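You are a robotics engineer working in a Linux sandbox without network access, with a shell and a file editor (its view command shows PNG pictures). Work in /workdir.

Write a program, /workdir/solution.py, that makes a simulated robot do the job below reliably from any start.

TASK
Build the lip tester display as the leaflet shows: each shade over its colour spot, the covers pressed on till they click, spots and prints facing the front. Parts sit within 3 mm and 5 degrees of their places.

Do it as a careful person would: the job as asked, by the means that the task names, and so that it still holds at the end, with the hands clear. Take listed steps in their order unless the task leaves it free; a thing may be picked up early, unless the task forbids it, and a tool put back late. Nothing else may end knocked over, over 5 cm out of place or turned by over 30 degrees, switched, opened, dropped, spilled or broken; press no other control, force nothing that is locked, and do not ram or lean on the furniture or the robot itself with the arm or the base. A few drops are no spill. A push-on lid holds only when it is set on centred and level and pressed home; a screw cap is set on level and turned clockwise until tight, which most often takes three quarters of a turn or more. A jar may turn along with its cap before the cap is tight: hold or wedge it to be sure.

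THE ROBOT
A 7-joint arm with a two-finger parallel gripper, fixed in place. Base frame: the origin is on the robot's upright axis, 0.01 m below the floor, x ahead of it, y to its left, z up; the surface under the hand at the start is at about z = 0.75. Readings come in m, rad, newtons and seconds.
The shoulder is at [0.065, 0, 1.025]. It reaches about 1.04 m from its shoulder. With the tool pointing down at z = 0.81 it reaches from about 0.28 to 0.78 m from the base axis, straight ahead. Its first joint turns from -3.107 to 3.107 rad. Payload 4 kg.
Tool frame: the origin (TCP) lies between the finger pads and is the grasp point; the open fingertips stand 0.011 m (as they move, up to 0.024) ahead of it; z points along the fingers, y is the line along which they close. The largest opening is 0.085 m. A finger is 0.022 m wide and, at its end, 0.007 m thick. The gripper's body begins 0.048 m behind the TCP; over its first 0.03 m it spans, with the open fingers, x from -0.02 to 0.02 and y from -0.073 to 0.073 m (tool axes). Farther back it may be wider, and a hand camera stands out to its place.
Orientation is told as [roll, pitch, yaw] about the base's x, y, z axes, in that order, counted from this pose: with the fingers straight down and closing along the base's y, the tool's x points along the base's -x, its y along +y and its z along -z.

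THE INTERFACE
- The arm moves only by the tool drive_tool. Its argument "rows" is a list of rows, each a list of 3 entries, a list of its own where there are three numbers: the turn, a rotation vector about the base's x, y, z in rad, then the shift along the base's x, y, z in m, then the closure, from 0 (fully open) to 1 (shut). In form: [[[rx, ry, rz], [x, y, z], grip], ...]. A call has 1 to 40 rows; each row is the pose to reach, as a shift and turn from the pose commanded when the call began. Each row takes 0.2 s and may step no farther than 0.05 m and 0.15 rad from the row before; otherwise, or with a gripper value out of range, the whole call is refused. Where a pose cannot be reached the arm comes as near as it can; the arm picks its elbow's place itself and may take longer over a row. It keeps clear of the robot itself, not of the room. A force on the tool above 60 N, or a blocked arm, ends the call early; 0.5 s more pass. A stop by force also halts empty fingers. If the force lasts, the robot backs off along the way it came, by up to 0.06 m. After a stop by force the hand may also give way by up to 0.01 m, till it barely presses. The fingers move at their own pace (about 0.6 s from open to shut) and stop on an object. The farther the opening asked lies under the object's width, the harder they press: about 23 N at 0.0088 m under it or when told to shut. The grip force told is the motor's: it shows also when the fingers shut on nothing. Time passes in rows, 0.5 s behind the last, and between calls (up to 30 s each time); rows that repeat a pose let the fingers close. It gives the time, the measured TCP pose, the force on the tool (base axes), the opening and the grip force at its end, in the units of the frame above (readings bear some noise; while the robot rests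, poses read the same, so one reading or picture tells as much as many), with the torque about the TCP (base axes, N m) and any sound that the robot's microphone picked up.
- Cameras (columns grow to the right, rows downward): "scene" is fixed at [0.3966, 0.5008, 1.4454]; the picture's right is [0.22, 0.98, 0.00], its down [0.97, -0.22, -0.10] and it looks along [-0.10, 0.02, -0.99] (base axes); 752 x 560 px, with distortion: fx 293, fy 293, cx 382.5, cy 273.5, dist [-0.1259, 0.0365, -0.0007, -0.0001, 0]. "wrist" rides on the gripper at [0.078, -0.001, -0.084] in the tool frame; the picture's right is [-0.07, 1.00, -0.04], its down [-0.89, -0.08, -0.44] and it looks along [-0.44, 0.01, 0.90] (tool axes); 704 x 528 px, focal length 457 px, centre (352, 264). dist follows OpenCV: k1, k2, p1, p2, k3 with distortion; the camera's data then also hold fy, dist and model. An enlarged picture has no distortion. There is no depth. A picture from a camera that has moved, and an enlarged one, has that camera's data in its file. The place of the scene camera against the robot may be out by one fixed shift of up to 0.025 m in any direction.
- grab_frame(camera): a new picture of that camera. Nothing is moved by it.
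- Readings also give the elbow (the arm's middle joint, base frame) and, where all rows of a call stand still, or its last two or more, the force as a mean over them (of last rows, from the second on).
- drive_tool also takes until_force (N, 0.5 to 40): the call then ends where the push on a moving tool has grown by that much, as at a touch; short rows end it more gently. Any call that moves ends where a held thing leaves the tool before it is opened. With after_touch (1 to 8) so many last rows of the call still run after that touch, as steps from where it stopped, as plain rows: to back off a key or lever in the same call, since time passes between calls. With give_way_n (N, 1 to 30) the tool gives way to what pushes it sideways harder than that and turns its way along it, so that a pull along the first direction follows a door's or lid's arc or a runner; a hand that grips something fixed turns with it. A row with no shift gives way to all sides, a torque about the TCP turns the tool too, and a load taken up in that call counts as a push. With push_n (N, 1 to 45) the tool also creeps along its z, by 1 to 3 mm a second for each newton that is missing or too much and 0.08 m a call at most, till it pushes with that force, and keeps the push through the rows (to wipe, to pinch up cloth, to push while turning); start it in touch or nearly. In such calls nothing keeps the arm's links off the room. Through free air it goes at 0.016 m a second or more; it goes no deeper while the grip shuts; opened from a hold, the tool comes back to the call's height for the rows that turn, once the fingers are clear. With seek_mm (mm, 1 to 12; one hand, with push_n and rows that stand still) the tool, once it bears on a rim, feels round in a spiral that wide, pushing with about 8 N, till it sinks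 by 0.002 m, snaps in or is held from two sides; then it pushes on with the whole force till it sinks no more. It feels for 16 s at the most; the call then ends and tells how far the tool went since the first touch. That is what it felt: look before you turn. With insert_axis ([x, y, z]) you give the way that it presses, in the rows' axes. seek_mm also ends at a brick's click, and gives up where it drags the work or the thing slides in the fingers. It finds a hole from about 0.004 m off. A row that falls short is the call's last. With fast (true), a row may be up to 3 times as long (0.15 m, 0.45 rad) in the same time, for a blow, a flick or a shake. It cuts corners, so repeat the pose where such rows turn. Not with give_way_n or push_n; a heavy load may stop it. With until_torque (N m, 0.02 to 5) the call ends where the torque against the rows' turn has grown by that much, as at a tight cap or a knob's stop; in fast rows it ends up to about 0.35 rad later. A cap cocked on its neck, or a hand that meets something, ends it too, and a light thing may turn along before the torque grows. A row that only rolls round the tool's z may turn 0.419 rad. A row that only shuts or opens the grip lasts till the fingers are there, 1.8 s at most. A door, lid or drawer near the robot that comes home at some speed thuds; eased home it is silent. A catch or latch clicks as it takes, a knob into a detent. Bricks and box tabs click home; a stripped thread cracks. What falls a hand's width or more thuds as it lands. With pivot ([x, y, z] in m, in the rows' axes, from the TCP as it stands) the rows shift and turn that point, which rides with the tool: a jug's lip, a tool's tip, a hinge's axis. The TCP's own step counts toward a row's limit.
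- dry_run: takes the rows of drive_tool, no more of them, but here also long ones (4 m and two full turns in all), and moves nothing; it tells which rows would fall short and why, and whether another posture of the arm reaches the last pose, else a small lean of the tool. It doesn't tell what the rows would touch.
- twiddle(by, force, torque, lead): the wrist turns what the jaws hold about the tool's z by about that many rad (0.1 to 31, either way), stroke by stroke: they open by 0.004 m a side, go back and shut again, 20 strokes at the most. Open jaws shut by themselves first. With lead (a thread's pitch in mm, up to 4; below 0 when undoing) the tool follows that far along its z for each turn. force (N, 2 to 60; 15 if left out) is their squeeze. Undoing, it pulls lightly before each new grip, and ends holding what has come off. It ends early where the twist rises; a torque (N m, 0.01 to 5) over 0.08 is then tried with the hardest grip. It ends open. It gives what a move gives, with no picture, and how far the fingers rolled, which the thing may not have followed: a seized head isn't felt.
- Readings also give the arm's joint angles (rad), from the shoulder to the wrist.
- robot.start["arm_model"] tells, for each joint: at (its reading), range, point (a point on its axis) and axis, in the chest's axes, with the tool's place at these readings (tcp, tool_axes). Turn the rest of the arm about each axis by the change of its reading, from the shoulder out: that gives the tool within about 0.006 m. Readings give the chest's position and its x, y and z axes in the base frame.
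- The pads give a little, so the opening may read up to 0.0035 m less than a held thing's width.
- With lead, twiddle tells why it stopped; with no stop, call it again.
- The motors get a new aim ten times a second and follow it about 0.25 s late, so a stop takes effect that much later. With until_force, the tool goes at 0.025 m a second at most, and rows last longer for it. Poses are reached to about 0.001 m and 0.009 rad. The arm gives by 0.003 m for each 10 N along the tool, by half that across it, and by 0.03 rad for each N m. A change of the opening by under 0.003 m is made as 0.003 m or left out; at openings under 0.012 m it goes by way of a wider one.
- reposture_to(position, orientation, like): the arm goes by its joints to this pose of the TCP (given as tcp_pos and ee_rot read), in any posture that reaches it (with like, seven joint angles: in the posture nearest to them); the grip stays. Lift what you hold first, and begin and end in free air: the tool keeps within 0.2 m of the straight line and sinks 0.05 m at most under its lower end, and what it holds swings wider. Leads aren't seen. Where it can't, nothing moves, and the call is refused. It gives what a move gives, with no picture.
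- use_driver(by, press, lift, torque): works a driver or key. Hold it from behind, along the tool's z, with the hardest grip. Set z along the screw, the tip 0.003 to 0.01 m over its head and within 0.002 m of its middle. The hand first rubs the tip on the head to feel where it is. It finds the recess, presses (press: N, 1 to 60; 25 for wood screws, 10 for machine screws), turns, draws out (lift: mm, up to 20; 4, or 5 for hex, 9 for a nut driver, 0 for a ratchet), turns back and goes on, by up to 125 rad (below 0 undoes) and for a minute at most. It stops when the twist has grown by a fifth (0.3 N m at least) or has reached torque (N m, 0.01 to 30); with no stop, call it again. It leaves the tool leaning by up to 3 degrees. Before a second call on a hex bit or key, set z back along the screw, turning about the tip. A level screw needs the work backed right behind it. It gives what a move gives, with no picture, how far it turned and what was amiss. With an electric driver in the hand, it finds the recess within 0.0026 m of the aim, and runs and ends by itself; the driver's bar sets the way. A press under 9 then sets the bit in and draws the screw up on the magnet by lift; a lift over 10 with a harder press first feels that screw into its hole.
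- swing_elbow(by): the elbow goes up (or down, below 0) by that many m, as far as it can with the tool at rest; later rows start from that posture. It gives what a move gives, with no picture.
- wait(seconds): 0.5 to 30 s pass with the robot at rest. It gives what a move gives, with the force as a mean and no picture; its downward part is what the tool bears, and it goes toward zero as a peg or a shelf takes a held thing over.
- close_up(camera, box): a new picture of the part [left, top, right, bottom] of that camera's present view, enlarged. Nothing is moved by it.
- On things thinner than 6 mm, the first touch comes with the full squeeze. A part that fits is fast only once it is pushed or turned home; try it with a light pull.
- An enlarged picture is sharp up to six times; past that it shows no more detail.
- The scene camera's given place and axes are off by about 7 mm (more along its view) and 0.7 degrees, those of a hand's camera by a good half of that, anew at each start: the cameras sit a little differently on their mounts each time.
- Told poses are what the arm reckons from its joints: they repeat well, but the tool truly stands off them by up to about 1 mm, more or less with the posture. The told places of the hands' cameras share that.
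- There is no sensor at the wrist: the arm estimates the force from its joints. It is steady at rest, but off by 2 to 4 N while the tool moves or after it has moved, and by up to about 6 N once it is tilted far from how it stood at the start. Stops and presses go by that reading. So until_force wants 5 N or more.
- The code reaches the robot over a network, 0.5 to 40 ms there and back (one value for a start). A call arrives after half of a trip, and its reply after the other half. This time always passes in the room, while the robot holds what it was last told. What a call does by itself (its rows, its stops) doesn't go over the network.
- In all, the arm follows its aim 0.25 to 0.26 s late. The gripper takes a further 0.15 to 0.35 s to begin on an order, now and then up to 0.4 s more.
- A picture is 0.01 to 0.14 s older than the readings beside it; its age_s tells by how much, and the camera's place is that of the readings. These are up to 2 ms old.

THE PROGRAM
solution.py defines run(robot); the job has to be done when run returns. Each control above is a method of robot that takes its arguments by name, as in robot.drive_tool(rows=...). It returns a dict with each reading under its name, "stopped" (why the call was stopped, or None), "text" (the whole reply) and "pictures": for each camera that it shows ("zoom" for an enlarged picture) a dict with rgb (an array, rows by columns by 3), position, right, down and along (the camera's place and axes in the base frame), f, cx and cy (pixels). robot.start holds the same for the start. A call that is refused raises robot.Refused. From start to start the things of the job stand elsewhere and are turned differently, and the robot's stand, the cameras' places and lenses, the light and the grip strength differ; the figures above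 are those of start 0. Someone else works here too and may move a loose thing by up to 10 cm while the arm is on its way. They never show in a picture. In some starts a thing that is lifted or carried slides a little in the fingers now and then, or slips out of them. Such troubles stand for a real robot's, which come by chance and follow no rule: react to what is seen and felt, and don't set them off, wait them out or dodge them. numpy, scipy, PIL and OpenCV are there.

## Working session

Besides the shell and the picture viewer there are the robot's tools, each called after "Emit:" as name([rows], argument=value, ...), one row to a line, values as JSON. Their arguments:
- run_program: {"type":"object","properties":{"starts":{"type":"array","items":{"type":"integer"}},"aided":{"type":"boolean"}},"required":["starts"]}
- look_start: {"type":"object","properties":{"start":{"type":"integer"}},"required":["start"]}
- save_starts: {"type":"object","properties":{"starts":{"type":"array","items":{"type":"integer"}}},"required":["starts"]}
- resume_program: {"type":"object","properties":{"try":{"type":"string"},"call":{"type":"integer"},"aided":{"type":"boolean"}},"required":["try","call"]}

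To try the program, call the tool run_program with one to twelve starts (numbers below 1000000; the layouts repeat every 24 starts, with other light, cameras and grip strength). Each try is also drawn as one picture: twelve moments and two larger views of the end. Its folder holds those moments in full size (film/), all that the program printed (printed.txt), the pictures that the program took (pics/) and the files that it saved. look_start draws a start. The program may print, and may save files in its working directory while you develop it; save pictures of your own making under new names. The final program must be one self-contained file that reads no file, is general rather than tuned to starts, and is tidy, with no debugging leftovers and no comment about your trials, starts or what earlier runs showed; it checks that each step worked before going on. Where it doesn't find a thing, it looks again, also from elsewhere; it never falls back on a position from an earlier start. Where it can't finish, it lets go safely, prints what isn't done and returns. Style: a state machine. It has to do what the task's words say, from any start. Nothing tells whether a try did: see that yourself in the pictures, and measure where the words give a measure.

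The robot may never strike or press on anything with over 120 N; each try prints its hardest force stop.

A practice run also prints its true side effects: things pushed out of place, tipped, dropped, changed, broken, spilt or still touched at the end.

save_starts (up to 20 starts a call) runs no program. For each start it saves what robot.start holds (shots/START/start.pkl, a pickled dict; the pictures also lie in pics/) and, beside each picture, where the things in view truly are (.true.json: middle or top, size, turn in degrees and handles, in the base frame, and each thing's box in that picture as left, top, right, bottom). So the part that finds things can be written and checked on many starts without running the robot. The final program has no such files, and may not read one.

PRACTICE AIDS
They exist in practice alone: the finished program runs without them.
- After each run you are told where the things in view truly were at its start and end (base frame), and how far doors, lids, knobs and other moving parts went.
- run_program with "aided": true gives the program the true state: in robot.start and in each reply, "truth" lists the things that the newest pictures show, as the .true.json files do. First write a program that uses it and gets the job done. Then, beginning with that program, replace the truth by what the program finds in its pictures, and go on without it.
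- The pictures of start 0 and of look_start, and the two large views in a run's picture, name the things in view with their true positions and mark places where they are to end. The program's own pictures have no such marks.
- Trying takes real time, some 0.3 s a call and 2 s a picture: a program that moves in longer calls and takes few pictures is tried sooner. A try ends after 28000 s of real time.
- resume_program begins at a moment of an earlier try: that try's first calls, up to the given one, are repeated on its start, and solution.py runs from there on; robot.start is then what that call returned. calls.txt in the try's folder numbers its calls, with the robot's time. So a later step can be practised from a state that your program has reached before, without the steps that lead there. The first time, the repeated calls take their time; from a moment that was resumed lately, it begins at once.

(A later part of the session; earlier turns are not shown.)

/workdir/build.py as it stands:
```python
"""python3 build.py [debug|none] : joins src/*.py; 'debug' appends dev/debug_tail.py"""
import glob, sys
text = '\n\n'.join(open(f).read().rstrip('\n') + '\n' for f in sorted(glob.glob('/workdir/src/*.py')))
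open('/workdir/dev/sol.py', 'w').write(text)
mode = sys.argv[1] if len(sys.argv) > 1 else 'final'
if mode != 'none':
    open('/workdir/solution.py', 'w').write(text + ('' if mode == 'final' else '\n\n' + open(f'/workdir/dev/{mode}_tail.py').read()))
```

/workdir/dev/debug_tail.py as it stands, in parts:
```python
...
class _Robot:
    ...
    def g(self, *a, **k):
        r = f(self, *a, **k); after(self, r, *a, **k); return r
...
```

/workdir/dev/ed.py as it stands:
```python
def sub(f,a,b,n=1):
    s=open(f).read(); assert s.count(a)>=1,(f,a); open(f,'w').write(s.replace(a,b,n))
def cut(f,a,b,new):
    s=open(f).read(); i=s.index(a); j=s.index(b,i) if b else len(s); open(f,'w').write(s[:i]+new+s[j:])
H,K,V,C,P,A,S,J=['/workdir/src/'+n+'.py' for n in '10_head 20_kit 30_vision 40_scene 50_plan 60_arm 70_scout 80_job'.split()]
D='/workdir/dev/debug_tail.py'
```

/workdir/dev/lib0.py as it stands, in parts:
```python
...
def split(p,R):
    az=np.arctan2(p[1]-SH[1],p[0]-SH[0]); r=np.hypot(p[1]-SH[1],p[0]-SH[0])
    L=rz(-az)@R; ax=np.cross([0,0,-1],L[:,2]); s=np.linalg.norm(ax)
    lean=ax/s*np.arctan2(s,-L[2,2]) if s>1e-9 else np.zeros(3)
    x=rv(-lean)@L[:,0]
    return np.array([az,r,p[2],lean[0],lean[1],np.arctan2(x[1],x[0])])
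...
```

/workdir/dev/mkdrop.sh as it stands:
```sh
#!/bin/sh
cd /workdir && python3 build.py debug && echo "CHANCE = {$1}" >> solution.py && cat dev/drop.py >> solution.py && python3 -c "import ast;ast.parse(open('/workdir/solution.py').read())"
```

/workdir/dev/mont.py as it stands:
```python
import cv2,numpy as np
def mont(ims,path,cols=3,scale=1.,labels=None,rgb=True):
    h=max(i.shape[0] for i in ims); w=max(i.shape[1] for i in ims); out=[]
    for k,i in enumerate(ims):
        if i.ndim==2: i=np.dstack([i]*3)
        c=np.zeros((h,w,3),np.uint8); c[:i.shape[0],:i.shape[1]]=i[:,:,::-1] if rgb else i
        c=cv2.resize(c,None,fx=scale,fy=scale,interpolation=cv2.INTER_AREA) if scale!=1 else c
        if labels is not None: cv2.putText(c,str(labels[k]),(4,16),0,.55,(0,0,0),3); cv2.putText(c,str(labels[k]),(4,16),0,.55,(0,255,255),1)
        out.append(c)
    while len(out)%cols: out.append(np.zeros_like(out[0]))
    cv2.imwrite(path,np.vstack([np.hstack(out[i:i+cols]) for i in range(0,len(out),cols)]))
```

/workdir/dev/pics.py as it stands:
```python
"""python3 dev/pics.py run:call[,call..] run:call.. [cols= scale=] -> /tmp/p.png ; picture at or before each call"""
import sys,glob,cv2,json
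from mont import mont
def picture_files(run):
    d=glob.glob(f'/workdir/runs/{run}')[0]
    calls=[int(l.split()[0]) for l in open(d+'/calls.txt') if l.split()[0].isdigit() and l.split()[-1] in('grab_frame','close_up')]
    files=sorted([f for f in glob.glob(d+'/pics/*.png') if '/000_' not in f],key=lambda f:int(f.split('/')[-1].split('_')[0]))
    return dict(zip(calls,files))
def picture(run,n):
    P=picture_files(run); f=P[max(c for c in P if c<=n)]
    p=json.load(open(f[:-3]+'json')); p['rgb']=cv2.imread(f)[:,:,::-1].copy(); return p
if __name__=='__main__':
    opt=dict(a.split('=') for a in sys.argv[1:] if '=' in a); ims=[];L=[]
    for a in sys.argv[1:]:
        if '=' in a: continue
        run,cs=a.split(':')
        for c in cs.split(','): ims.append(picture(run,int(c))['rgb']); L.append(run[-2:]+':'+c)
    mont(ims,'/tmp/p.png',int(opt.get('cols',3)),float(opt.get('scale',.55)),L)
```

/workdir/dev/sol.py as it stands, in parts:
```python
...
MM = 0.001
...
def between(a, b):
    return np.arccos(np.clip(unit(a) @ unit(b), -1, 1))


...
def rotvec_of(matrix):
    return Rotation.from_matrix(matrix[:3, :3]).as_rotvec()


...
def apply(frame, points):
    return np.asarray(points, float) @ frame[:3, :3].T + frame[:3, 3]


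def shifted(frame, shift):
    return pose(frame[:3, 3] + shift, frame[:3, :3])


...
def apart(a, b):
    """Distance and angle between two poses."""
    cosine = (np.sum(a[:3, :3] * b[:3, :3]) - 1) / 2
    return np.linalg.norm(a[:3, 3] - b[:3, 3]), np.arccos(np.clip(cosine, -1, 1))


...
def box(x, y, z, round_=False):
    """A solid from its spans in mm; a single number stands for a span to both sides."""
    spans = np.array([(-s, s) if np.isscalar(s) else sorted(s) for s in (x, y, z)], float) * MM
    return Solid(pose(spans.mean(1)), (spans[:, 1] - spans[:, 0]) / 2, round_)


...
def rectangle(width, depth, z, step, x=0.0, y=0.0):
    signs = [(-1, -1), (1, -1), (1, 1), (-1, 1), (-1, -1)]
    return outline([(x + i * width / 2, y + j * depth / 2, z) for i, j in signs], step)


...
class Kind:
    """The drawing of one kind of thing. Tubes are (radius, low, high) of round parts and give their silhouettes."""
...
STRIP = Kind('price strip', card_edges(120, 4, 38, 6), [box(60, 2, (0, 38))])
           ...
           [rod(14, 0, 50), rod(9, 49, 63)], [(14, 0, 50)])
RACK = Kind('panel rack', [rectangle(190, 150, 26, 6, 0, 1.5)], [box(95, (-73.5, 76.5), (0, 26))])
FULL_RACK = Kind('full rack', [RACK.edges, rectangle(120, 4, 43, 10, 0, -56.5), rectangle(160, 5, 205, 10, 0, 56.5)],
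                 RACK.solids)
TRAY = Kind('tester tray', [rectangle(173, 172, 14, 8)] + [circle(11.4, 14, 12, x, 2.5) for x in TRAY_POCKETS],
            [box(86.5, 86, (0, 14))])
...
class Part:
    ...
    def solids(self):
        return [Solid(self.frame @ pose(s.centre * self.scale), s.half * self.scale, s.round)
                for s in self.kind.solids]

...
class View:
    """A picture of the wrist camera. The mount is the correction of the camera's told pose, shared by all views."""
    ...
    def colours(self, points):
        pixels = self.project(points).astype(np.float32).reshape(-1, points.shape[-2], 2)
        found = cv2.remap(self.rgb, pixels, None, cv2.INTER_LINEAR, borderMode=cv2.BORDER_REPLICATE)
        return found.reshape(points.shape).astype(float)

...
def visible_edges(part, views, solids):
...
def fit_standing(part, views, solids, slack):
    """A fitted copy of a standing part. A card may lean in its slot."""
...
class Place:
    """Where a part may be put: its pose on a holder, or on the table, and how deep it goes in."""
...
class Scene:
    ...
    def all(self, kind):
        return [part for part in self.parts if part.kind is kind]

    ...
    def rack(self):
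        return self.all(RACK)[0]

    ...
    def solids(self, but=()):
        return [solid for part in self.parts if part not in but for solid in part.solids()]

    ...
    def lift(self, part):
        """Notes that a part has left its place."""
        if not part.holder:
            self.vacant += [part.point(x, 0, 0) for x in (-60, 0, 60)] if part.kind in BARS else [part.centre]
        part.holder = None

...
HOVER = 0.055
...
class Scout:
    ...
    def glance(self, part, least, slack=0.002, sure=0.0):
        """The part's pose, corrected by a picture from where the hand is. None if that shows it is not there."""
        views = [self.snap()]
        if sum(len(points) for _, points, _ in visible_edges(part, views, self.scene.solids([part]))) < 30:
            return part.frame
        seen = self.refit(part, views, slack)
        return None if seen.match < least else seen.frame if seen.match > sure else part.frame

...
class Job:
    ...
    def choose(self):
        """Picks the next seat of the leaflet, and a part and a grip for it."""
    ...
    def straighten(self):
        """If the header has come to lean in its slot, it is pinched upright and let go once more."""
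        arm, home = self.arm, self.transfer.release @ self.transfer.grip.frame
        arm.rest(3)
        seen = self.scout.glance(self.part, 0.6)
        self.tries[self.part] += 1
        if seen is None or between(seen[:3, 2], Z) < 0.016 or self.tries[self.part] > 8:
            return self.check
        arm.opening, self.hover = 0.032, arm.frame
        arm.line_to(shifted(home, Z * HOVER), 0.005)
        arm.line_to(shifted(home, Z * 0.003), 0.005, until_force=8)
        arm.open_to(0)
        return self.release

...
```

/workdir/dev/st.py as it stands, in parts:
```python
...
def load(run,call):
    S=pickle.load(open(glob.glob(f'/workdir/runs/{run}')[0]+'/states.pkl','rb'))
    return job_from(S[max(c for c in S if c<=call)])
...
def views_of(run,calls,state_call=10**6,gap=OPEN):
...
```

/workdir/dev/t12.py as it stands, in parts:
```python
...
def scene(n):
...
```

Emit:
resume_program(try="034_start98", call=468, aided=true)

```text
start 98: the program ran to its end; ended at 935 s after 90 calls; force stops 0; side effects: none; picture: runs/036_start98/film.png
truly, at the start (base frame, m): display base middle [0.438, 0.402, 0.745], turned 130.0 degrees; stepped side panel middle [0.37, 0.704, 0.784], turned -143.0 degrees; stepped side panel middle [0.337, 0.679, 0.784], turned -143.0 degrees; lipstick bar middle [0.18, 0.574, 0.742], turned -55.0 degrees; gloss bar middle [0.26, 0.602, 0.742], turned -58.0 degrees; header card middle [0.401, 0.727, 0.843], turned 127.0 degrees; price strip middle [0.306, 0.656, 0.758], turned -53.0 degrees; matt lipstick middle [0.331, 0.325, 0.768], turned -28.0 degrees; matt lipstick middle [0.549, 0.086, 0.768], turned -179.0 degrees; matt lipstick middle [0.713, 0.18, 0.768], turned 35.0 degrees; matt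 lipstick middle [0.552, 0.532, 0.768], turned -44.0 degrees; sealed lip gloss middle [0.644, 0.309, 0.781], turned -78.0 degrees; sealed lip gloss middle [0.708, 0.248, 0.781], turned -167.0 degrees; sealed lip gloss middle [0.612, 0.339, 0.781], turned -42.0 degrees; sealed lip gloss middle [0.676, 0.278, 0.781], turned 93.0 degrees; wand cup middle [0.561, 0.488, 0.766], turned -77.0 degrees
truly, at the end (base frame, m): display base middle [0.438, 0.402, 0.745], turned 130.0 degrees; stepped side panel middle [0.494, 0.319, 0.787], turned 130.0 degrees; stepped side panel middle [0.366, 0.473, 0.787], turned 130.0 degrees; lipstick bar middle [0.45, 0.413, 0.788], turned 130.0 degrees; gloss bar middle [0.413, 0.382, 0.83], turned 130.0 degrees; header card middle [0.385, 0.357, 0.846], turned 130.0 degrees; price strip middle [0.514, 0.41, 0.761], turned 130.0 degrees; matt lipstick middle [0.491, 0.366, 0.819], turned -63.0 degrees; matt lipstick middle [0.464, 0.398, 0.819], turned -179.0 degrees; matt lipstick middle [0.437, 0.43, 0.819], turned -45.0 degrees; matt lipstick middle [0.41, 0.462, 0.819], turned -79.0 degrees; sealed lip gloss middle [0.453, 0.334, 0.869], turned -22.0 degrees; sealed lip gloss middle [0.426, 0.366, 0.869], turned -99.0 degrees; sealed lip gloss middle [0.399, 0.399, 0.869], turned 27.0 degrees; sealed lip gloss middle [0.373, 0.431, 0.869], turned 133.0 degrees; wand cup middle [0.44, 0.49, 0.774], turned 158.0 degrees
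The display is built.
```

```bash
cd /workdir && grep -v "refit review\|refit follow" runs/036*/log.txt | cut -c1-170 | head -40
```

```text
 470  741 CHOOSE price strip (-40, -61.5, 8)  cost 0.8 width 4 tilt 0 [ 0.   0.  49.3] lean 11
 472  754   refit approach price strip  1 0.94 d [-1.5  0.2  0.1] err[-1.4 -0.3 -0.1] yaw 0.2 tilt 4
 476  758   refit pick price strip  1 0.62 d [-0.6  0.4 -0. ] err[-0.7  0.3 -0.3] yaw -2.6 tilt 4
 479  761   picked gap 4.0 q [ 1.1  1.1 -0.4  0.7  0.4  1.4  0.7] F [1.6, 1.4, 0.2]
 481  770   refit align display base  1 0.93 d [ 0.1 -0.4  0. ] err[-0.1 -0.6  0.2] yaw -0.2 tilt 0
 481  770   in hand: belief err[-0.5  0.2 -0.7] yaw -0.2 tilt 11  
 484  775    down [-0.3  0.1  0.8] F [2.9, 1.1, 0.7] q [ 0.7  1.1 -0.1  0.8  0.1  1.4 -1.6]
 487  778   refit check price strip  1 0.85 d [ 0.8 -1.2  0. ] err[ 1.  -0.2 -0.1] yaw -0.0 tilt 0
 487  778 CHOOSE header card (0, 67, 8)  cost 1.5 width 5 tilt 40 [ -9.1   0.  203.8] lean 0
 489  781   refit approach header card  1 0.91 d [-2.5  0.5  0.3] err[-0.   1.4 -0.1] yaw -0.1 tilt 1
 492  785   refit pick header card  1 0.82 d [ 0.  -0.2  0.3] err[0.  1.1 0.2] yaw -0.1 tilt 1
 495  788   picked gap 5.3 q [ 0.8  1.  -0.3  0.6 -0.4  1.2 -1.9] F [2.3, 1.7, 0.8]
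 497  793   in hand: belief err[-0.8  0.8 -1.1] yaw -0.1 tilt 0  
 500  800    down [-0.   0.9 -0.4] F [0.3, 2.2, 2.3] q [ 0.1  0.7 -0.5  1.6 -0.5  1.1 -1.2]
 506  816   refit straighten header card  1 0.91 d [4.2 3.5 0. ] err[ 0.2  0.2 -0.2] yaw -0.0 tilt 3
 509  821 NOTE again
 515  838   refit straighten header card  1 0.91 d [4.1 3.3 0. ] err[ 0.   0.1 -0.2] yaw -0.0 tilt 3
 518  843 NOTE again
 524  859   refit straighten header card  1 0.92 d [-3.  -1.9  0.1] err[-1.1  0.9 -0.1] yaw -0.1 tilt 3
 527  865 NOTE again
 533  881   refit straighten header card  1 0.92 d [-0.9 -0.5  0.1] err[-1.9 -0.7 -0.1] yaw 0.0 tilt 0
 536  886 NOTE again
 542  903   refit straighten header card  1 0.92 d [-3.  -1.9  0.1] err[-1.   0.9 -0.1] yaw -0.2 tilt 3
 545  908 NOTE again
 551  925   refit straighten header card  1 0.92 d [0.6 0.9 0.1] err[-0.4  0.7 -0.1] yaw -0.0 tilt 0
 552  925   refit check header card  1 0.92 d [-0.2 -0.6  0.1] err[-1.2 -0.8 -0.1] yaw 0.0 tilt 0
 556  932   look_over 2 []
 557  935 NOTE VERDICT ['lip gloss[ 1.8 -1.2  0.6] y0 t0', 'lip gloss[ 1.1 -1.9  0.6] y0 t0']
```

```bash
cd /workdir/dev && export OMP_NUM_THREADS=1; cat > /tmp/a.py <<'E'
from st import *
ims=[]
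for run,calls in (('034_start108',(562,564)),('034_start108',(582,584))):
    j=load(run,calls[-1]); sc=j.scene; r=sc.rack
    for v in views_of(run,calls)[:1]:
        xs,ys=np.arange(-100,100,.25),np.arange(-80,80,.25)
        P=apply(r.frame,np.stack([*np.meshgrid(xs,ys),np.full((len(ys),len(xs)),26.)],-1)*MM*r.scale)
        im=v.colours(P); ims.append(im.astype(np.uint8)); g=im.sum(2)
        def peaks(p,ax):
            d=np.abs(np.gradient(p)); return [(float(ax[i]),int(d[i])) for i in range(2,len(d)-2) if d[i]>5 and d[i]==d[max(0,i-3):i+4].max()]
        print('y',peaks(g[:,360:440].mean(1),ys))
        for y in (-56.5,-19.4,19.4,56.5):
            i=int((y+80)*4); print(y,peaks(g[i-4:i+4].mean(0),xs))
from mont import mont
mont(ims,'/tmp/p.png',2,.7)
E
PYTHONPATH=$PYTHONPATH:. python3 /tmp/a.py
```

```text
y [(-73.75, 62), (-59.0, 70), (-54.0, 51), (-24.25, 50), (-19.0, 6), (-15.0, 45), (14.75, 57), (17.75, 8), (23.75, 45), (25.5, 27), (53.5, 72), (58.75, 57), (60.75, 27), (76.5, 40)]
-56.5 [(-99.5, 5), (-95.0, 42), (-62.5, 33), (-60.75, 51), (-55.25, 8), (-23.25, 5), (11.0, 7), (12.0, 6), (61.25, 54), (95.25, 63)]
-19.4 [(-95.0, 39), (-89.25, 5), (-89.0, 5), (-45.75, 46), (-42.0, 6), (-37.5, 6), (46.25, 48), (56.0, 5), (95.25, 59)]
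19.4 [(-95.0, 54), (-91.5, 5), (-47.5, 29), (-45.75, 52), (-38.5, 6), (32.25, 5), (40.75, 5), (46.0, 46), (47.5, 34), (95.25, 55), (98.0, 5)]
56.5 [(-95.0, 44), (-82.5, 26), (-80.5, 59), (-27.0, 5), (81.25, 48), (95.25, 57)]
y [(-73.5, 58), (-58.75, 69), (-54.25, 60), (-24.25, 51), (-15.0, 51), (14.75, 64), (24.0, 46), (25.5, 24), (53.75, 71), (59.0, 59), (60.75, 21), (76.75, 38)]
-56.5 [(-98.25, 6), (-95.25, 41), (-62.75, 34), (-61.0, 52), (-58.75, 11), (-55.25, 7), (-51.5, 5), (60.75, 46), (95.0, 66)]
-19.4 [(-95.5, 36), (-46.0, 52), (-3.75, 6), (-2.5, 5), (43.5, 6), (45.75, 45), (63.0, 5), (90.25, 5), (95.0, 49)]
19.4 [(-95.5, 51), (-47.5, 28), (-46.0, 51), (-43.0, 9), (-40.5, 5), (-37.0, 6), (-32.5, 5), (-32.25, 5), (-10.5, 5), (-8.0, 5), (45.75, 38), (46.0, 38), (95.0, 50)]
56.5 [(-95.25, 44), (-82.75, 35), (-81.0, 49), (69.0, 6), (80.75, 45), (82.25, 31), (95.0, 59), (98.75, 5)]
```

View /tmp/p.png

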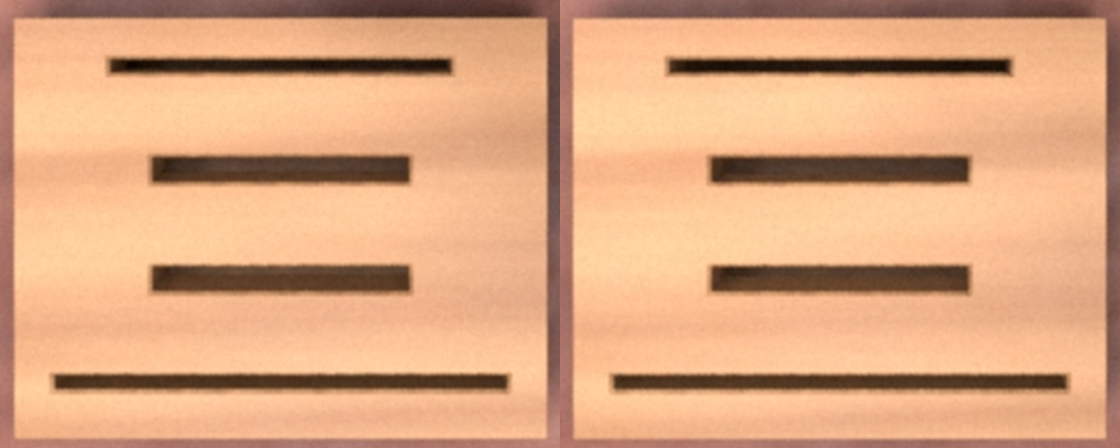

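```bash
cd /workdir/dev && export OMP_NUM_THREADS=1; cat > /tmp/e.py <<'E'
from ed import *
cut(K,"RACK = Kind(","TRAY = Kind(",'''RACK_TOP = rectangle(190, 150, 26, 6, 0, 1.5)
RACK = Kind('panel rack',
            [RACK_TOP, rectangle(121.6, 5.2, 25.4, 12, 0, -56.5), rectangle(161.6, 6.2, 25.4, 12, 0, 56.5)]
            + [rectangle(91.6, 9.3, 25.4, 8, 0, y) for y in (-19.4, 19.4)],
            [box(95, (-73.5, 76.5), (0, 26))])
FULL_RACK = Kind('full rack', [RACK_TOP, rectangle(120, 4, 43, 10, 0, -56.5), rectangle(160, 5, 205, 10, 0, 56.5)],
                 RACK.solids)
''')
sub(J,"between(seen[:3, 2], Z) < 0.016","between(seen[:3, 2], Z) < 0.021")
E
PYTHONPATH=$PYTHONPATH:. python3 /tmp/e.py && python3 ../build.py none
cat > /tmp/a.py <<'E'
from st import *
from pics import picture
import json
for d in sorted(glob.glob('/workdir/runs/03[14]*')):
    run=d.split('/')[-1]
    L=[l for l in open(d+'/log.txt') if 'refit approach price strip' in l]
    if not L: continue
    l=L[0]; n=int(l.split()[0]); j=load(run,n); sc=j.scene; s=sc.all(STRIP)[0]
    V=views_of(run,(n,),gap=.02)
    r=fit_standing(sc.rack,V,sc.solids([sc.rack]),.003); p=fit_standing(s,V,sc.solids([s]),.002)
    loc=inverse(r.frame)@p.frame
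    print(run,sum(len(x[1]) for x in visible_edges(r,V,sc.solids([sc.rack]))),'| rack %.2f'%r.match,(inverse(sc.rack.frame)@r.frame)[:2,3]*1e3,'%.1f'%np.degrees(apart(r.frame,sc.rack.frame)[1]),'| strip %.2f'%p.match,loc[:2,3]*1e3/sc.scale,np.degrees(rotvec_of(inverse(s.frame)@p.frame)).round(1))
f=glob.glob('/workdir/runs/035*/pics/*wrist.png'); f.sort(); f=f[-1]
pic=json.load(open(f[:-3]+'json')); pic['rgb']=cv2.imread(f)[:,:,::-1].copy()
v=View(pic,V[0].mount,V[0].blockers); s.frame=shifted(s.frame,Z*.055)
r=fit_standing(sc.rack,[v],sc.solids([sc.rack]),.004); print('hanging',r.match,sum(len(x[1]) for x in visible_edges(r,[v],sc.solids([sc.rack]))))
E
PYTHONPATH=$PYTHONPATH:. python3 /tmp/a.py
```

```text
031_start53 116 | rack 0.87 [-0.259 -0.233] 0.1 | strip 0.90 [ -0.093 -56.376] [ 3.1 -0.  -0.1]
031_start58 133 | rack 0.91 [0.414 0.592] 0.1 | strip 0.83 [ -0.291 -58.452] [-0.2  0.   0.1]
031_start66 144 | rack 0.97 [ 0.044 -0.294] 0.1 | strip 0.94 [ -0.186 -56.626] [-0.3  0.  -0.1]
031_start68 114 | rack 0.95 [0.154 0.266] 0.0 | strip 0.94 [ -0.421 -56.767] [-0.3  0.  -0.1]
031_start70 139 | rack 0.97 [ 0.612 -0.162] 0.0 | strip 0.94 [  0.093 -56.49 ] [-0.  0.  0.]
031_start87 141 | rack 0.97 [-0.076 -0.424] 0.0 | strip 0.89 [ -0.158 -56.614] [-0.3 -0.   0. ]
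034_start100 127 | rack 0.88 [-0.225 -0.705] 0.0 | strip 0.86 [ -0.124 -56.669] [ 2.6 -0.  -0.1]
034_start103 105 | rack 0.90 [-0.545  0.016] 0.0 | strip 0.84 [ -0.232 -56.672] [ 2.8 -0.  -0. ]
034_start104 123 | rack 0.89 [-0.192 -0.237] 0.0 | strip 0.90 [ -0.079 -56.505] [3.  0.  0.1]
034_start105 108 | rack 0.86 [ 0.329 -0.371] 0.0 | strip 0.92 [ -0.062 -56.282] [3.3 0.  0. ]
034_start108 129 | rack 0.89 [ 0.534 -0.756] 0.0 | strip 0.89 [  0.367 -56.934] [2.4 0.  0.1]
034_start72 97 | rack 0.84 [-0.64 -0.61] 0.0 | strip 0.91 [  0.091 -56.041] [ 3.5 -0.  -0.1]
034_start98 85 | rack 0.82 [-0.047  0.178] 0.2 | strip 0.91 [ -0.972 -56.246] [3.7 0.  0. ]
hanging 0.18406656242552258 80
```

```bash
cd /workdir && cat > dev/e3.py <<'E'
def experiment(j):
    j.choose(); part = j.part; j.origin = Place(part.holder, part.frame); j.scene.lift(part)
    j.transfer = j.transfer._replace(pick=shifted(j.arm.frame, -Z * HOVER))
    j.arm.opening = 0; j.scout.held, j.scout.held_gap, part.frame = part, j.arm.gap, j.arm.frame @ inverse(j.transfer.grip.frame)
    assert j.scout.glance(j.origin.holder, 0.35, 0.004) is None
    def survey(): return j.put_back
    j.survey = survey; j.run()
E
python3 resume.py 034_start98 468 dev/e3.py
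```

```text
resume 034_start98 468
```

Emit:
resume_program(try="034_start98", call=475, aided=true)

```text
start 98: the program ran to its end; ended at 785 s after 13 calls; force stops 0; side effects: none; picture: runs/037_start98/film.png
truly, at the start (base frame, m): display base middle [0.438, 0.402, 0.745], turned 130.0 degrees; stepped side panel middle [0.37, 0.704, 0.784], turned -143.0 degrees; stepped side panel middle [0.337, 0.679, 0.784], turned -143.0 degrees; lipstick bar middle [0.18, 0.574, 0.742], turned -55.0 degrees; gloss bar middle [0.26, 0.602, 0.742], turned -58.0 degrees; header card middle [0.401, 0.727, 0.843], turned 127.0 degrees; price strip middle [0.306, 0.656, 0.758], turned -53.0 degrees; matt lipstick middle [0.331, 0.325, 0.768], turned -28.0 degrees; matt lipstick middle [0.549, 0.086, 0.768], turned -179.0 degrees; matt lipstick middle [0.713, 0.18, 0.768], turned 35.0 degrees; matt lipstick middle [0.552, 0.532, 0.768], turned -44.0 degrees; sealed lip gloss middle [0.644, 0.309, 0.781], turned -78.0 degrees; sealed lip gloss middle [0.708, 0.248, 0.781], turned -167.0 degrees; sealed lip gloss middle [0.612, 0.339, 0.781], turned -42.0 degrees; sealed lip gloss middle [0.676, 0.278, 0.781], turned 93.0 degrees; wand cup middle [0.561, 0.488, 0.766], turned -77.0 degrees
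truly, at the end (base frame, m): display base middle [0.438, 0.402, 0.745], turned 130.0 degrees; stepped side panel middle [0.494, 0.319, 0.787], turned 130.0 degrees; stepped side panel middle [0.366, 0.473, 0.787], turned 130.0 degrees; lipstick bar middle [0.45, 0.413, 0.788], turned 130.0 degrees; gloss bar middle [0.413, 0.382, 0.83], turned 130.0 degrees; header card middle [0.381, 0.698, 0.843], turned 119.0 degrees; price strip middle [0.275, 0.64, 0.758], turned -61.0 degrees; matt lipstick middle [0.491, 0.366, 0.819], turned -63.0 degrees; matt lipstick middle [0.464, 0.398, 0.819], turned -179.0 degrees; matt lipstick middle [0.437, 0.43, 0.819], turned -45.0 degrees; matt lipstick middle [0.41, 0.462, 0.819], turned -79.0 degrees; sealed lip gloss middle [0.453, 0.334, 0.869], turned -22.0 degrees; sealed lip gloss middle [0.426, 0.366, 0.869], turned -99.0 degrees; sealed lip gloss middle [0.399, 0.399, 0.869], turned 27.0 degrees; sealed lip gloss middle [0.373, 0.431, 0.869], turned 133.0 degrees; wand cup middle [0.44, 0.49, 0.774], turned 158.0 degrees
truly, parts that move: pink kit box inner wall turns from 90 (shut) to 0 (open) degrees: -0 at the start, -0 to -0 on the way, -0 at the end; pink kit box wall top turns from 90 (shut) to 0 (open) degrees: -0 at the start, -0 to -0 on the way, -0 at the end; pink kit box front wall turns from 90 (shut) to 0 (open) degrees: -0 at the start, -0 to -0 on the way, -0 at the end; pink kit box right front ear turns from 90 (shut) to 0 (open) degrees: -0 at the start, -0 to -0 on the way, -0 at the end; pink kit box right side turns from 90 (shut) to 0 (open) degrees: 0 at the start, 0 to 0 on the way, 0 at the end; pink kit box left front ear turns from 90 (shut) to 0 (open) degrees: -0 at the start, -0 to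 -0 on the way, -0 at the end
pick: the panel rack has moved with the price strip
iews = scout.look_over(part.centre, 0.17, (0.0, 0.5, 0.5))
  File "solution.py", line 2332, in g
    r = f(self, *a, **k); after(self, r, *a, **k); return r
                          ~~~~~^^^^^^^^^^^^^^^^^^
  File "solution.py", line 2348, in _over
    LOG('  look_over', len(r), [(t['name'][-9:], np.round(np.array(t['centre']) * 1e3).astype(int).tolist(), t['yaw'], t['tilt']) for t in _S['truth'] if t['tilt'] > 5])
                                                                                                                                                          ~^^^^^^^^
KeyError: 'tilt'
```

```bash
cd /workdir && python3 dev/sum.py runs/037*; grep "panel rack" runs/037*/log.txt | grep -v follow | cut -c1-170 | head
```

```text
037_start98 |S {@472 PUT BACK} KeyError: 'tilt' {@480 VERDICT ['lip gloss[ 1.8 -1.2 0.6] y0 t0', 'lip gloss[ 1.1 -1.9 0.6] y0 t0', 'price strip[329. 36.3 -2.7] y169}
 471  760   refit experiment panel rack  1 0.17 d [-0.6  1.2  0. ] -
```

```bash
cd /workdir && sed -i "s/if t\['tilt'\] > 5\])/if t.get('tilt', 0) > 5])/" dev/debug_tail.py && python3 resume.py 034_start98 468 dev/e3.py
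```

```text
resume 034_start98 468
```

Emit:
resume_program(try="034_start98", call=475, aided=true)

```text
start 98: the program ran to its end; ended at 929 s after 82 calls; force stops 0; side effects: none; picture: runs/038_start98/film.png
truly, at the start (base frame, m): display base middle [0.438, 0.402, 0.745], turned 130.0 degrees; stepped side panel middle [0.37, 0.704, 0.784], turned -143.0 degrees; stepped side panel middle [0.337, 0.679, 0.784], turned -143.0 degrees; lipstick bar middle [0.18, 0.574, 0.742], turned -55.0 degrees; gloss bar middle [0.26, 0.602, 0.742], turned -58.0 degrees; header card middle [0.401, 0.727, 0.843], turned 127.0 degrees; price strip middle [0.306, 0.656, 0.758], turned -53.0 degrees; matt lipstick middle [0.331, 0.325, 0.768], turned -28.0 degrees; matt lipstick middle [0.549, 0.086, 0.768], turned -179.0 degrees; matt lipstick middle [0.713, 0.18, 0.768], turned 35.0 degrees; matt lipstick middle [0.552, 0.532, 0.768], turned -44.0 degrees; sealed lip gloss middle [0.644, 0.309, 0.781], turned -78.0 degrees; sealed lip gloss middle [0.708, 0.248, 0.781], turned -167.0 degrees; sealed lip gloss middle [0.612, 0.339, 0.781], turned -42.0 degrees; sealed lip gloss middle [0.676, 0.278, 0.781], turned 93.0 degrees; wand cup middle [0.561, 0.488, 0.766], turned -77.0 degrees
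truly, at the end (base frame, m): display base middle [0.438, 0.402, 0.745], turned 130.0 degrees; stepped side panel middle [0.494, 0.319, 0.787], turned 130.0 degrees; stepped side panel middle [0.366, 0.473, 0.787], turned 130.0 degrees; lipstick bar middle [0.45, 0.413, 0.788], turned 130.0 degrees; gloss bar middle [0.413, 0.382, 0.83], turned 130.0 degrees; header card middle [0.385, 0.357, 0.846], turned 130.0 degrees; price strip middle [0.515, 0.411, 0.761], turned 130.0 degrees; matt lipstick middle [0.491, 0.366, 0.819], turned -63.0 degrees; matt lipstick middle [0.464, 0.398, 0.819], turned -179.0 degrees; matt lipstick middle [0.437, 0.43, 0.819], turned -45.0 degrees; matt lipstick middle [0.41, 0.462, 0.819], turned -79.0 degrees; sealed lip gloss middle [0.453, 0.334, 0.869], turned -22.0 degrees; sealed lip gloss middle [0.426, 0.366, 0.869], turned -99.0 degrees; sealed lip gloss middle [0.399, 0.399, 0.869], turned 27.0 degrees; sealed lip gloss middle [0.373, 0.431, 0.869], turned 133.0 degrees; wand cup middle [0.44, 0.49, 0.774], turned 158.0 degrees
truly, parts that move: pink kit box inner wall turns from 90 (shut) to 0 (open) degrees: -0 at the start, -0 to -0 on the way, -0 at the end; pink kit box wall top turns from 90 (shut) to 0 (open) degrees: -0 at the start, -0 to -0 on the way, -0 at the end; pink kit box front wall turns from 90 (shut) to 0 (open) degrees: -0 at the start, -0 to -0 on the way, -0 at the end; pink kit box right front ear turns from 90 (shut) to 0 (open) degrees: -0 at the start, -0 to -0 on the way, -0 at the end; pink kit box right side turns from 90 (shut) to 0 (open) degrees: 0 at the start, 0 to 0 on the way, 0 at the end; pink kit box left front ear turns from 90 (shut) to 0 (open) degrees: -0 at the start, -0 to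 -0 on the way, -0 at the end
pick: the panel rack has moved with the price strip
The display is built.
```

```bash
cd /workdir && python3 dev/sum.py runs/038*; grep "panel rack" runs/038*/log.txt | grep -v follow | cut -c1-170 | head; sh dev/mkdrop.sh "LIPSTICK_BAR:.9, GLOSS_BAR:.9, PANEL:.15, LIPSTICK:.25, CUP:.8, GLOSS:.15, COVER:.15"
```

```text
038_start98 |S {@472 PUT BACK} {@480 follow panel rack [3. 2.3]} |S slid@500[0.3, -0.8, -0.6]t11 |H1.4/40 {@528 again} {@537 again} {@549 VERDICT ['lip gloss[ 1.8 -1.2 0.6] y0 t0', 'lip gloss[ 1.1 -1.9 0.6] y0 t0']}
 471  760   refit experiment panel rack  1 0.18 d [-0.9  1.3  0. ] -
 491  810   refit mid_slot panel rack  1 0.96 d [-0.1  0.2  0.1] -
 497  816   refit pick panel rack  1 0.92 d [0.1 0.  0.3] -
```

```bash
cd /workdir && sh dev/mkdrop.sh "LIPSTICK_BAR:.9, GLOSS_BAR:.9, PANEL:.15, LIPSTICK:.25, CUP:.8, GLOSS:.15, COVER:.15"; tail -3 solution.py
```

```text
        return s.choose
    return _finish(s)
Job.finish = finish
```

Emit:
run_program(starts=[97,109,110,112,113,115,117], aided=true)

```text
start 97: the program ran to its end; ended at 1432 s after 791 calls; force stops 0; side effects: lb cup on the floor; picture: runs/039_start97/film.png
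truly, at the start (base frame, m): display base middle [0.465, 0.456, 0.756], turned -151.0 degrees; stepped side panel middle [0.37, 0.717, 0.796], turned -148.0 degrees; stepped side panel middle [0.335, 0.695, 0.796], turned -148.0 degrees; lipstick bar middle [0.233, 0.605, 0.753], turned 138.0 degrees; gloss bar middle [0.196, 0.526, 0.753], turned 127.0 degrees; header card middle [0.406, 0.739, 0.856], turned 122.0 degrees; price strip middle [0.301, 0.674, 0.769], turned -58.0 degrees; matt lipstick middle [0.398, 0.261, 0.779], turned 104.0 degrees; matt lipstick middle [0.718, 0.3, 0.779], turned 4.0 degrees; matt lipstick middle [0.507, 0.134, 0.779], turned -166.0 degrees; matt lipstick middle [0.643, 0.388, 0.779], turned 64.0 degrees; sealed lip gloss middle [0.66, 0.213, 0.793], turned -116.0 degrees; sealed lip gloss middle [0.636, 0.251, 0.793], turned 167.0 degrees; sealed lip gloss middle [0.684, 0.175, 0.793], turned 35.0 degrees; sealed lip gloss middle [0.611, 0.289, 0.793], turned 109.0 degrees; wand cup middle [0.46, 0.125, 0.777], turned -81.0 degrees
truly, at the end (base frame, m): display base middle [0.465, 0.456, 0.756], turned -151.0 degrees; stepped side panel middle [0.381, 0.397, 0.799], turned -151.0 degrees; stepped side panel middle [0.56, 0.497, 0.799], turned -151.0 degrees; lipstick bar middle [0.458, 0.47, 0.8], turned -151.0 degrees; gloss bar middle [0.482, 0.427, 0.844], turned -151.0 degrees; header card middle [0.5, 0.394, 0.86], turned -151.0 degrees; price strip middle [0.471, 0.534, 0.773], turned -151.0 degrees; matt lipstick middle [0.515, 0.502, 0.832], turned 168.0 degrees; matt lipstick middle [0.477, 0.48, 0.832], turned -55.0 degrees; matt lipstick middle [0.44, 0.46, 0.832], turned 149.0 degrees; matt lipstick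 middle [0.401, 0.44, 0.832], turned -7.0 degrees; sealed lip gloss middle [0.539, 0.459, 0.883], turned -99.0 degrees; sealed lip gloss middle [0.501, 0.438, 0.883], turned -178.0 degrees; sealed lip gloss middle [0.464, 0.417, 0.883], turned 64.0 degrees; sealed lip gloss middle [0.426, 0.395, 0.883], turned 124.0 degrees; wand cup middle [0.166, -1.378, 0.019], turned -47.0 degrees
carry: the lipstick bar slipped out of the fingers
carry: the gloss bar slipped out of the fingers
carry: the wand cup slipped out of the fingers
The display is built.

start 109: the program ran to its end; ended at 1554 s after 893 calls; force stops 0; side effects: none; picture: runs/039_start109/film.png
truly, at the start (base frame, m): display base middle [0.52, 0.384, 0.753], turned 39.0 degrees; stepped side panel middle [0.447, 0.603, 0.791], turned -154.0 degrees; stepped side panel middle [0.411, 0.586, 0.791], turned -154.0 degrees; lipstick bar middle [0.223, 0.401, 0.75], turned -51.0 degrees; gloss bar middle [0.286, 0.498, 0.75], turned -62.0 degrees; header card middle [0.481, 0.62, 0.848], turned 116.0 degrees; price strip middle [0.377, 0.569, 0.765], turned -64.0 degrees; matt lipstick middle [0.657, 0.316, 0.775], turned -118.0 degrees; matt lipstick middle [0.501, -0.018, 0.775], turned 165.0 degrees; matt lipstick middle [0.713, 0.205, 0.775], turned 46.0 degrees; matt lipstick middle [0.479, 0.195, 0.775], turned -10.0 degrees; sealed lip gloss middle [0.589, 0.166, 0.787], turned 25.0 degrees; sealed lip gloss middle [0.621, 0.137, 0.787], turned 114.0 degrees; sealed lip gloss middle [0.684, 0.079, 0.787], turned -180.0 degrees; sealed lip gloss middle [0.652, 0.108, 0.787], turned 8.0 degrees; wand cup middle [0.381, 0.234, 0.773], turned -45.0 degrees
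truly, at the end (base frame, m): display base middle [0.52, 0.384, 0.753], turned 39.0 degrees; stepped side panel middle [0.438, 0.332, 0.794], turned 39.0 degrees; stepped side panel middle [0.59, 0.453, 0.794], turned 39.0 degrees; lipstick bar middle [0.53, 0.374, 0.795], turned 39.0 degrees; gloss bar middle [0.501, 0.41, 0.835], turned 38.0 degrees; header card middle [0.478, 0.437, 0.851], turned 39.0 degrees; price strip middle [0.528, 0.31, 0.768], turned 39.0 degrees; matt lipstick middle [0.482, 0.336, 0.825], turned -48.0 degrees; matt lipstick middle [0.514, 0.362, 0.825], turned -92.0 degrees; matt lipstick middle [0.546, 0.386, 0.825], turned 68.0 degrees; matt lipstick middle [0.578, 0.412, 0.825], turned -79.0 degrees; sealed lip gloss middle [0.452, 0.372, 0.873], turned 50.0 degrees; sealed lip gloss middle [0.485, 0.398, 0.873], turned 139.0 degrees; sealed lip gloss middle [0.517, 0.424, 0.873], turned -141.0 degrees; sealed lip gloss middle [0.549, 0.449, 0.873], turned 45.0 degrees; wand cup middle [0.606, 0.38, 0.781], turned -156.0 degrees
insert: the side panel does not go into its place
insert: the side panel does not go into its place
carry: the lipstick bar slipped out of the fingers
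carry: the gloss bar slipped out of the fingers
carry: the lipstick slipped out of the fingers
pick: the cover slipped out of the fingers
carry: the wand cup slipped out of the fingers
The display is built.

start 110: the program ran to its end; ended at 1260 s after 675 calls; force stops 0; side effects: lb lip purple was dropped, not set down; picture: runs/039_start110/film.png
truly, at the start (base frame, m): display base middle [0.262, 0.483, 0.755], turned -53.0 degrees; stepped side panel middle [0.097, 0.706, 0.792], turned -155.0 degrees; stepped side panel middle [0.062, 0.689, 0.792], turned 25.0 degrees; lipstick bar middle [-0.062, 0.532, 0.752], turned -48.0 degrees; gloss bar middle [0.032, 0.542, 0.752], turned -47.0 degrees; header card middle [0.131, 0.722, 0.849], turned 115.0 degrees; price strip middle [0.028, 0.673, 0.767], turned -65.0 degrees; matt lipstick middle [0.316, 0.192, 0.777], turned -143.0 degrees; matt lipstick middle [0.367, 0.554, 0.777], turned 121.0 degrees; matt lipstick middle [0.456, 0.539, 0.777], turned -68.0 degrees; matt lipstick middle [0.27, 0.665, 0.777], turned -2.0 degrees; sealed lip gloss middle [0.518, 0.353, 0.789], turned -174.0 degrees; sealed lip gloss middle [0.554, 0.332, 0.789], turned -98.0 degrees; sealed lip gloss middle [0.481, 0.375, 0.789], turned -102.0 degrees; sealed lip gloss middle [0.445, 0.397, 0.789], turned 124.0 degrees; wand cup middle [0.183, 0.361, 0.775], turned -162.0 degrees
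truly, at the end (base frame, m): display base middle [0.262, 0.483, 0.755], turned -53.0 degrees; stepped side panel middle [0.327, 0.413, 0.795], turned -53.0 degrees; stepped side panel middle [0.213, 0.567, 0.795], turned -53.0 degrees; lipstick bar middle [0.25, 0.476, 0.796], turned -54.0 degrees; gloss bar middle [0.288, 0.503, 0.837], turned -53.0 degrees; header card middle [0.316, 0.523, 0.852], turned -53.0 degrees; price strip middle [0.188, 0.479, 0.77], turned -53.0 degrees; matt lipstick middle [0.215, 0.525, 0.826], turned -121.0 degrees; matt lipstick middle [0.238, 0.492, 0.826], turned 128.0 degrees; matt lipstick middle [0.263, 0.46, 0.826], turned -55.0 degrees; matt lipstick middle [0.244, 0.676, 0.753], turned 126.0 degrees; sealed lip gloss middle [0.252, 0.551, 0.874], turned -123.0 degrees; sealed lip gloss middle [0.276, 0.52, 0.874], turned -47.0 degrees; sealed lip gloss middle [0.3, 0.488, 0.874], turned -44.0 degrees; sealed lip gloss middle [0.324, 0.455, 0.874], turned 157.0 degrees; wand cup middle [0.255, 0.4, 0.783], turned 64.0 degrees
carry: the lipstick bar slipped out of the fingers
carry: the gloss bar slipped out of the fingers
carry: the lipstick slipped out of the fingers
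choose: no grip brings a lipstick to its place
choose: no grip brings a lipstick to its place
choose: no grip brings a lipstick to its place
carry: the wand cup slipped out of the fingers
The display is built.

start 112: the program ran to its end; ended at 1181 s after 661 calls; force stops 0; side effects: none; picture: runs/039_start112/film.png
truly, at the start (base frame, m): display base middle [0.247, 0.454, 0.759], turned 36.0 degrees; stepped side panel middle [0.182, 0.746, 0.794], turned -138.0 degrees; stepped side panel middle [0.154, 0.722, 0.794], turned -138.0 degrees; lipstick bar middle [-0.022, 0.489, 0.757], turned -45.0 degrees; gloss bar middle [0.029, 0.651, 0.757], turned -37.0 degrees; header card middle [0.208, 0.769, 0.847], turned 132.0 degrees; price strip middle [0.129, 0.699, 0.771], turned -48.0 degrees; matt lipstick middle [0.59, 0.338, 0.78], turned 46.0 degrees; matt lipstick middle [0.613, 0.41, 0.78], turned -85.0 degrees; matt lipstick middle [0.407, 0.579, 0.78], turned -19.0 degrees; matt lipstick middle [0.295, 0.236, 0.78], turned -119.0 degrees; sealed lip gloss middle [0.515, 0.291, 0.791], turned -22.0 degrees; sealed lip gloss middle [0.445, 0.387, 0.791], turned 73.0 degrees; sealed lip gloss middle [0.492, 0.323, 0.791], turned 160.0 degrees; sealed lip gloss middle [0.469, 0.355, 0.791], turned -48.0 degrees; wand cup middle [0.22, 0.236, 0.778], turned -46.0 degrees
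truly, at the end (base frame, m): display base middle [0.247, 0.454, 0.759], turned 36.0 degrees; stepped side panel middle [0.17, 0.409, 0.797], turned 36.0 degrees; stepped side panel middle [0.313, 0.515, 0.797], turned 36.0 degrees; lipstick bar middle [0.256, 0.444, 0.798], turned 36.0 degrees; gloss bar middle [0.23, 0.479, 0.835], turned 37.0 degrees; header card middle [0.211, 0.505, 0.85], turned 36.0 degrees; price strip middle [0.251, 0.385, 0.774], turned 36.0 degrees; matt lipstick middle [0.21, 0.411, 0.826], turned 113.0 degrees; matt lipstick middle [0.241, 0.433, 0.826], turned -95.0 degrees; matt lipstick middle [0.271, 0.456, 0.826], turned 17.0 degrees; matt lipstick middle [0.301, 0.478, 0.826], turned -39.0 degrees; sealed lip gloss middle [0.185, 0.446, 0.87], turned 15.0 degrees; sealed lip gloss middle [0.215, 0.467, 0.87], turned -18.0 degrees; sealed lip gloss middle [0.245, 0.489, 0.87], turned 148.0 degrees; sealed lip gloss middle [0.276, 0.512, 0.87], turned -63.0 degrees; wand cup middle [0.325, 0.447, 0.785], turned 96.0 degrees
carry: the lipstick bar slipped out of the fingers
carry: the gloss bar slipped out of the fingers
carry: the lipstick slipped out of the fingers
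choose: the shades are hard to tell
carry: the lip gloss slipped out of the fingers
carry: the wand cup slipped out of the fingers
The display is built.

start 113: the program ran to its end; ended at 742 s after 398 calls; force stops 0; side effects: none; picture: runs/039_start113/film.png
truly, at the start (base frame, m): display base middle [0.294, 0.554, 0.746], turned -129.0 degrees; stepped side panel middle [0.148, 0.727, 0.781], turned -154.0 degrees; stepped side panel middle [0.115, 0.711, 0.781], turned 26.0 degrees; lipstick bar middle [0.078, 0.462, 0.743], turned 130.0 degrees; gloss bar middle [0.033, 0.606, 0.743], turned -40.0 degrees; header card middle [0.179, 0.743, 0.833], turned 116.0 degrees; price strip middle [0.083, 0.696, 0.757], turned -64.0 degrees; matt lipstick middle [0.215, 0.412, 0.766], turned -161.0 degrees; matt lipstick middle [0.305, 0.354, 0.766], turned -76.0 degrees; matt lipstick middle [0.565, 0.468, 0.766], turned -19.0 degrees; matt lipstick middle [0.306, 0.299, 0.766], turned 45.0 degrees; sealed lip gloss middle [0.577, 0.343, 0.778], turned -10.0 degrees; sealed lip gloss middle [0.526, 0.404, 0.778], turned -45.0 degrees; sealed lip gloss middle [0.501, 0.434, 0.778], turned 177.0 degrees; sealed lip gloss middle [0.552, 0.373, 0.778], turned -162.0 degrees; wand cup middle [0.386, 0.218, 0.764], turned -17.0 degrees
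truly, at the end (base frame, m): display base middle [0.294, 0.554, 0.746], turned -129.0 degrees; stepped side panel middle [0.148, 0.727, 0.781], turned -154.0 degrees; stepped side panel middle [0.115, 0.711, 0.781], turned 26.0 degrees; lipstick bar middle [0.078, 0.462, 0.743], turned 130.0 degrees; gloss bar middle [0.033, 0.606, 0.743], turned -40.0 degrees; header card middle [0.179, 0.743, 0.833], turned 116.0 degrees; price strip middle [0.083, 0.696, 0.757], turned -64.0 degrees; matt lipstick middle [0.215, 0.412, 0.766], turned -161.0 degrees; matt lipstick middle [0.305, 0.354, 0.766], turned -76.0 degrees; matt lipstick middle [0.565, 0.468, 0.766], turned -19.0 degrees; matt lipstick middle [0.306, 0.299, 0.766], turned 45.0 degrees; sealed lip gloss middle [0.577, 0.343, 0.778], turned -10.0 degrees; sealed lip gloss middle [0.526, 0.404, 0.778], turned -45.0 degrees; sealed lip gloss middle [0.501, 0.434, 0.778], turned 177.0 degrees; sealed lip gloss middle [0.552, 0.373, 0.778], turned -162.0 degrees; wand cup middle [0.386, 0.218, 0.764], turned -17.0 degrees
carry: the side panel slipped out of the fingers
Not done: 2 x side panel, 1 x lipstick bar, 1 x gloss bar, 4 x lipstick, 4 x lip gloss, 4 x cover, 1 x wand cup, 1 x price strip, 1 x header card

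start 115: the program ran to its end; ended at 1620 s after 936 calls; force stops 0; side effects: none; picture: runs/039_start115/film.png
truly, at the start (base frame, m): display base middle [0.523, 0.542, 0.745], turned 114.0 degrees; stepped side panel middle [0.415, 0.78, 0.779], turned -123.0 degrees; stepped side panel middle [0.395, 0.75, 0.779], turned 57.0 degrees; lipstick bar middle [0.254, 0.56, 0.742], turned -39.0 degrees; gloss bar middle [0.309, 0.678, 0.742], turned -49.0 degrees; header card middle [0.434, 0.809, 0.832], turned 147.0 degrees; price strip middle [0.376, 0.721, 0.756], turned -33.0 degrees; matt lipstick middle [0.34, 0.434, 0.765], turned 15.0 degrees; matt lipstick middle [0.459, 0.201, 0.765], turned 147.0 degrees; matt lipstick middle [0.544, 0.189, 0.765], turned 29.0 degrees; matt lipstick middle [0.403, 0.318, 0.765], turned -159.0 degrees; sealed lip gloss middle [0.652, 0.393, 0.777], turned -96.0 degrees; sealed lip gloss middle [0.692, 0.325, 0.777], turned -172.0 degrees; sealed lip gloss middle [0.672, 0.359, 0.777], turned -174.0 degrees; sealed lip gloss middle [0.711, 0.291, 0.777], turned 0.0 degrees; wand cup middle [0.388, 0.41, 0.763], turned 60.0 degrees
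truly, at the end (base frame, m): display base middle [0.493, 0.523, 0.745], turned 108.0 degrees; stepped side panel middle [0.512, 0.436, 0.782], turned 108.0 degrees; stepped side panel middle [0.456, 0.605, 0.782], turned 108.0 degrees; lipstick bar middle [0.506, 0.528, 0.783], turned 108.0 degrees; gloss bar middle [0.465, 0.515, 0.821], turned 108.0 degrees; header card middle [0.433, 0.503, 0.835], turned 108.0 degrees; price strip middle [0.559, 0.505, 0.759], turned 109.0 degrees; matt lipstick middle [0.525, 0.475, 0.811], turned 6.0 degrees; matt lipstick middle [0.512, 0.511, 0.811], turned 165.0 degrees; matt lipstick middle [0.501, 0.547, 0.811], turned -13.0 degrees; matt lipstick middle [0.489, 0.582, 0.811], turned 119.0 degrees; sealed lip gloss middle [0.483, 0.462, 0.855], turned -49.0 degrees; sealed lip gloss middle [0.472, 0.497, 0.855], turned -122.0 degrees; sealed lip gloss middle [0.46, 0.533, 0.855], turned -82.0 degrees; sealed lip gloss middle [0.448, 0.568, 0.855], turned 60.0 degrees; wand cup middle [0.524, 0.595, 0.77], turned -2.0 degrees
carry: the lipstick bar slipped out of the fingers
carry: the gloss bar slipped out of the fingers
carry: the lipstick slipped out of the fingers
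choose: the shades are hard to tell
choose: the shades are hard to tell
carry: the cover slipped out of the fingers
choose: no grip brings a cover to its place
carry: the wand cup slipped out of the fingers
The display is built.

start 117: the program ran to its end; ended at 740 s after 417 calls; force stops 0; side effects: lb lip bar on the floor; picture: runs/039_start117/film.png
truly, at the start (base frame, m): display base middle [0.315, 0.522, 0.754], turned 55.0 degrees; stepped side panel middle [0.138, 0.695, 0.791], turned -101.0 degrees; stepped side panel middle [0.13, 0.656, 0.791], turned 79.0 degrees; lipstick bar middle [-0.072, 0.493, 0.751], turned 165.0 degrees; gloss bar middle [0.061, 0.513, 0.751], turned -27.0 degrees; header card middle [0.145, 0.732, 0.848], turned 169.0 degrees; price strip middle [0.122, 0.62, 0.766], turned -11.0 degrees; matt lipstick middle [0.447, 0.117, 0.775], turned 29.0 degrees; matt lipstick middle [0.389, 0.199, 0.775], turned -91.0 degrees; matt lipstick middle [0.641, 0.363, 0.775], turned 140.0 degrees; matt lipstick middle [0.275, 0.369, 0.775], turned 67.0 degrees; sealed lip gloss middle [0.507, 0.488, 0.788], turned -95.0 degrees; sealed lip gloss middle [0.588, 0.463, 0.788], turned 111.0 degrees; sealed lip gloss middle [0.467, 0.501, 0.788], turned 124.0 degrees; sealed lip gloss middle [0.548, 0.475, 0.788], turned -34.0 degrees; wand cup middle [0.306, 0.271, 0.773], turned 30.0 degrees
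truly, at the end (base frame, m): display base middle [0.315, 0.522, 0.754], turned 55.0 degrees; stepped side panel middle [0.252, 0.449, 0.794], turned 55.0 degrees; stepped side panel middle [0.362, 0.607, 0.794], turned 55.0 degrees; gloss bar middle [0.063, 0.514, 0.751], turned -25.0 degrees; header card middle [0.145, 0.732, 0.848], turned 169.0 degrees; price strip middle [0.122, 0.62, 0.766], turned -11.0 degrees; matt lipstick middle [0.447, 0.117, 0.775], turned 29.0 degrees; matt lipstick middle [0.389, 0.199, 0.775], turned -91.0 degrees; matt lipstick middle [0.641, 0.363, 0.775], turned 140.0 degrees; matt lipstick middle [0.275, 0.369, 0.775], turned 67.0 degrees; sealed lip gloss middle [0.507, 0.488, 0.788], turned -95.0 degrees; sealed lip gloss middle [0.588, 0.463, 0.788], turned 111.0 degrees; sealed lip gloss middle [0.467, 0.501, 0.788], turned 124.0 degrees; sealed lip gloss middle [0.548, 0.475, 0.788], turned -34.0 degrees; wand cup middle [0.306, 0.271, 0.773], turned 30.0 degrees; lipstick cover middle [0.503, 0.381, 0.78], turned 86.0 degrees
carry: the lipstick bar slipped out of the fingers
pick: the lipstick bar is not between the fingers
Not done: 1 x lipstick bar, 1 x gloss bar, 4 x lipstick, 4 x lip gloss, 4 x cover, 1 x wand cup, 1 x price strip, 1 x header card
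```

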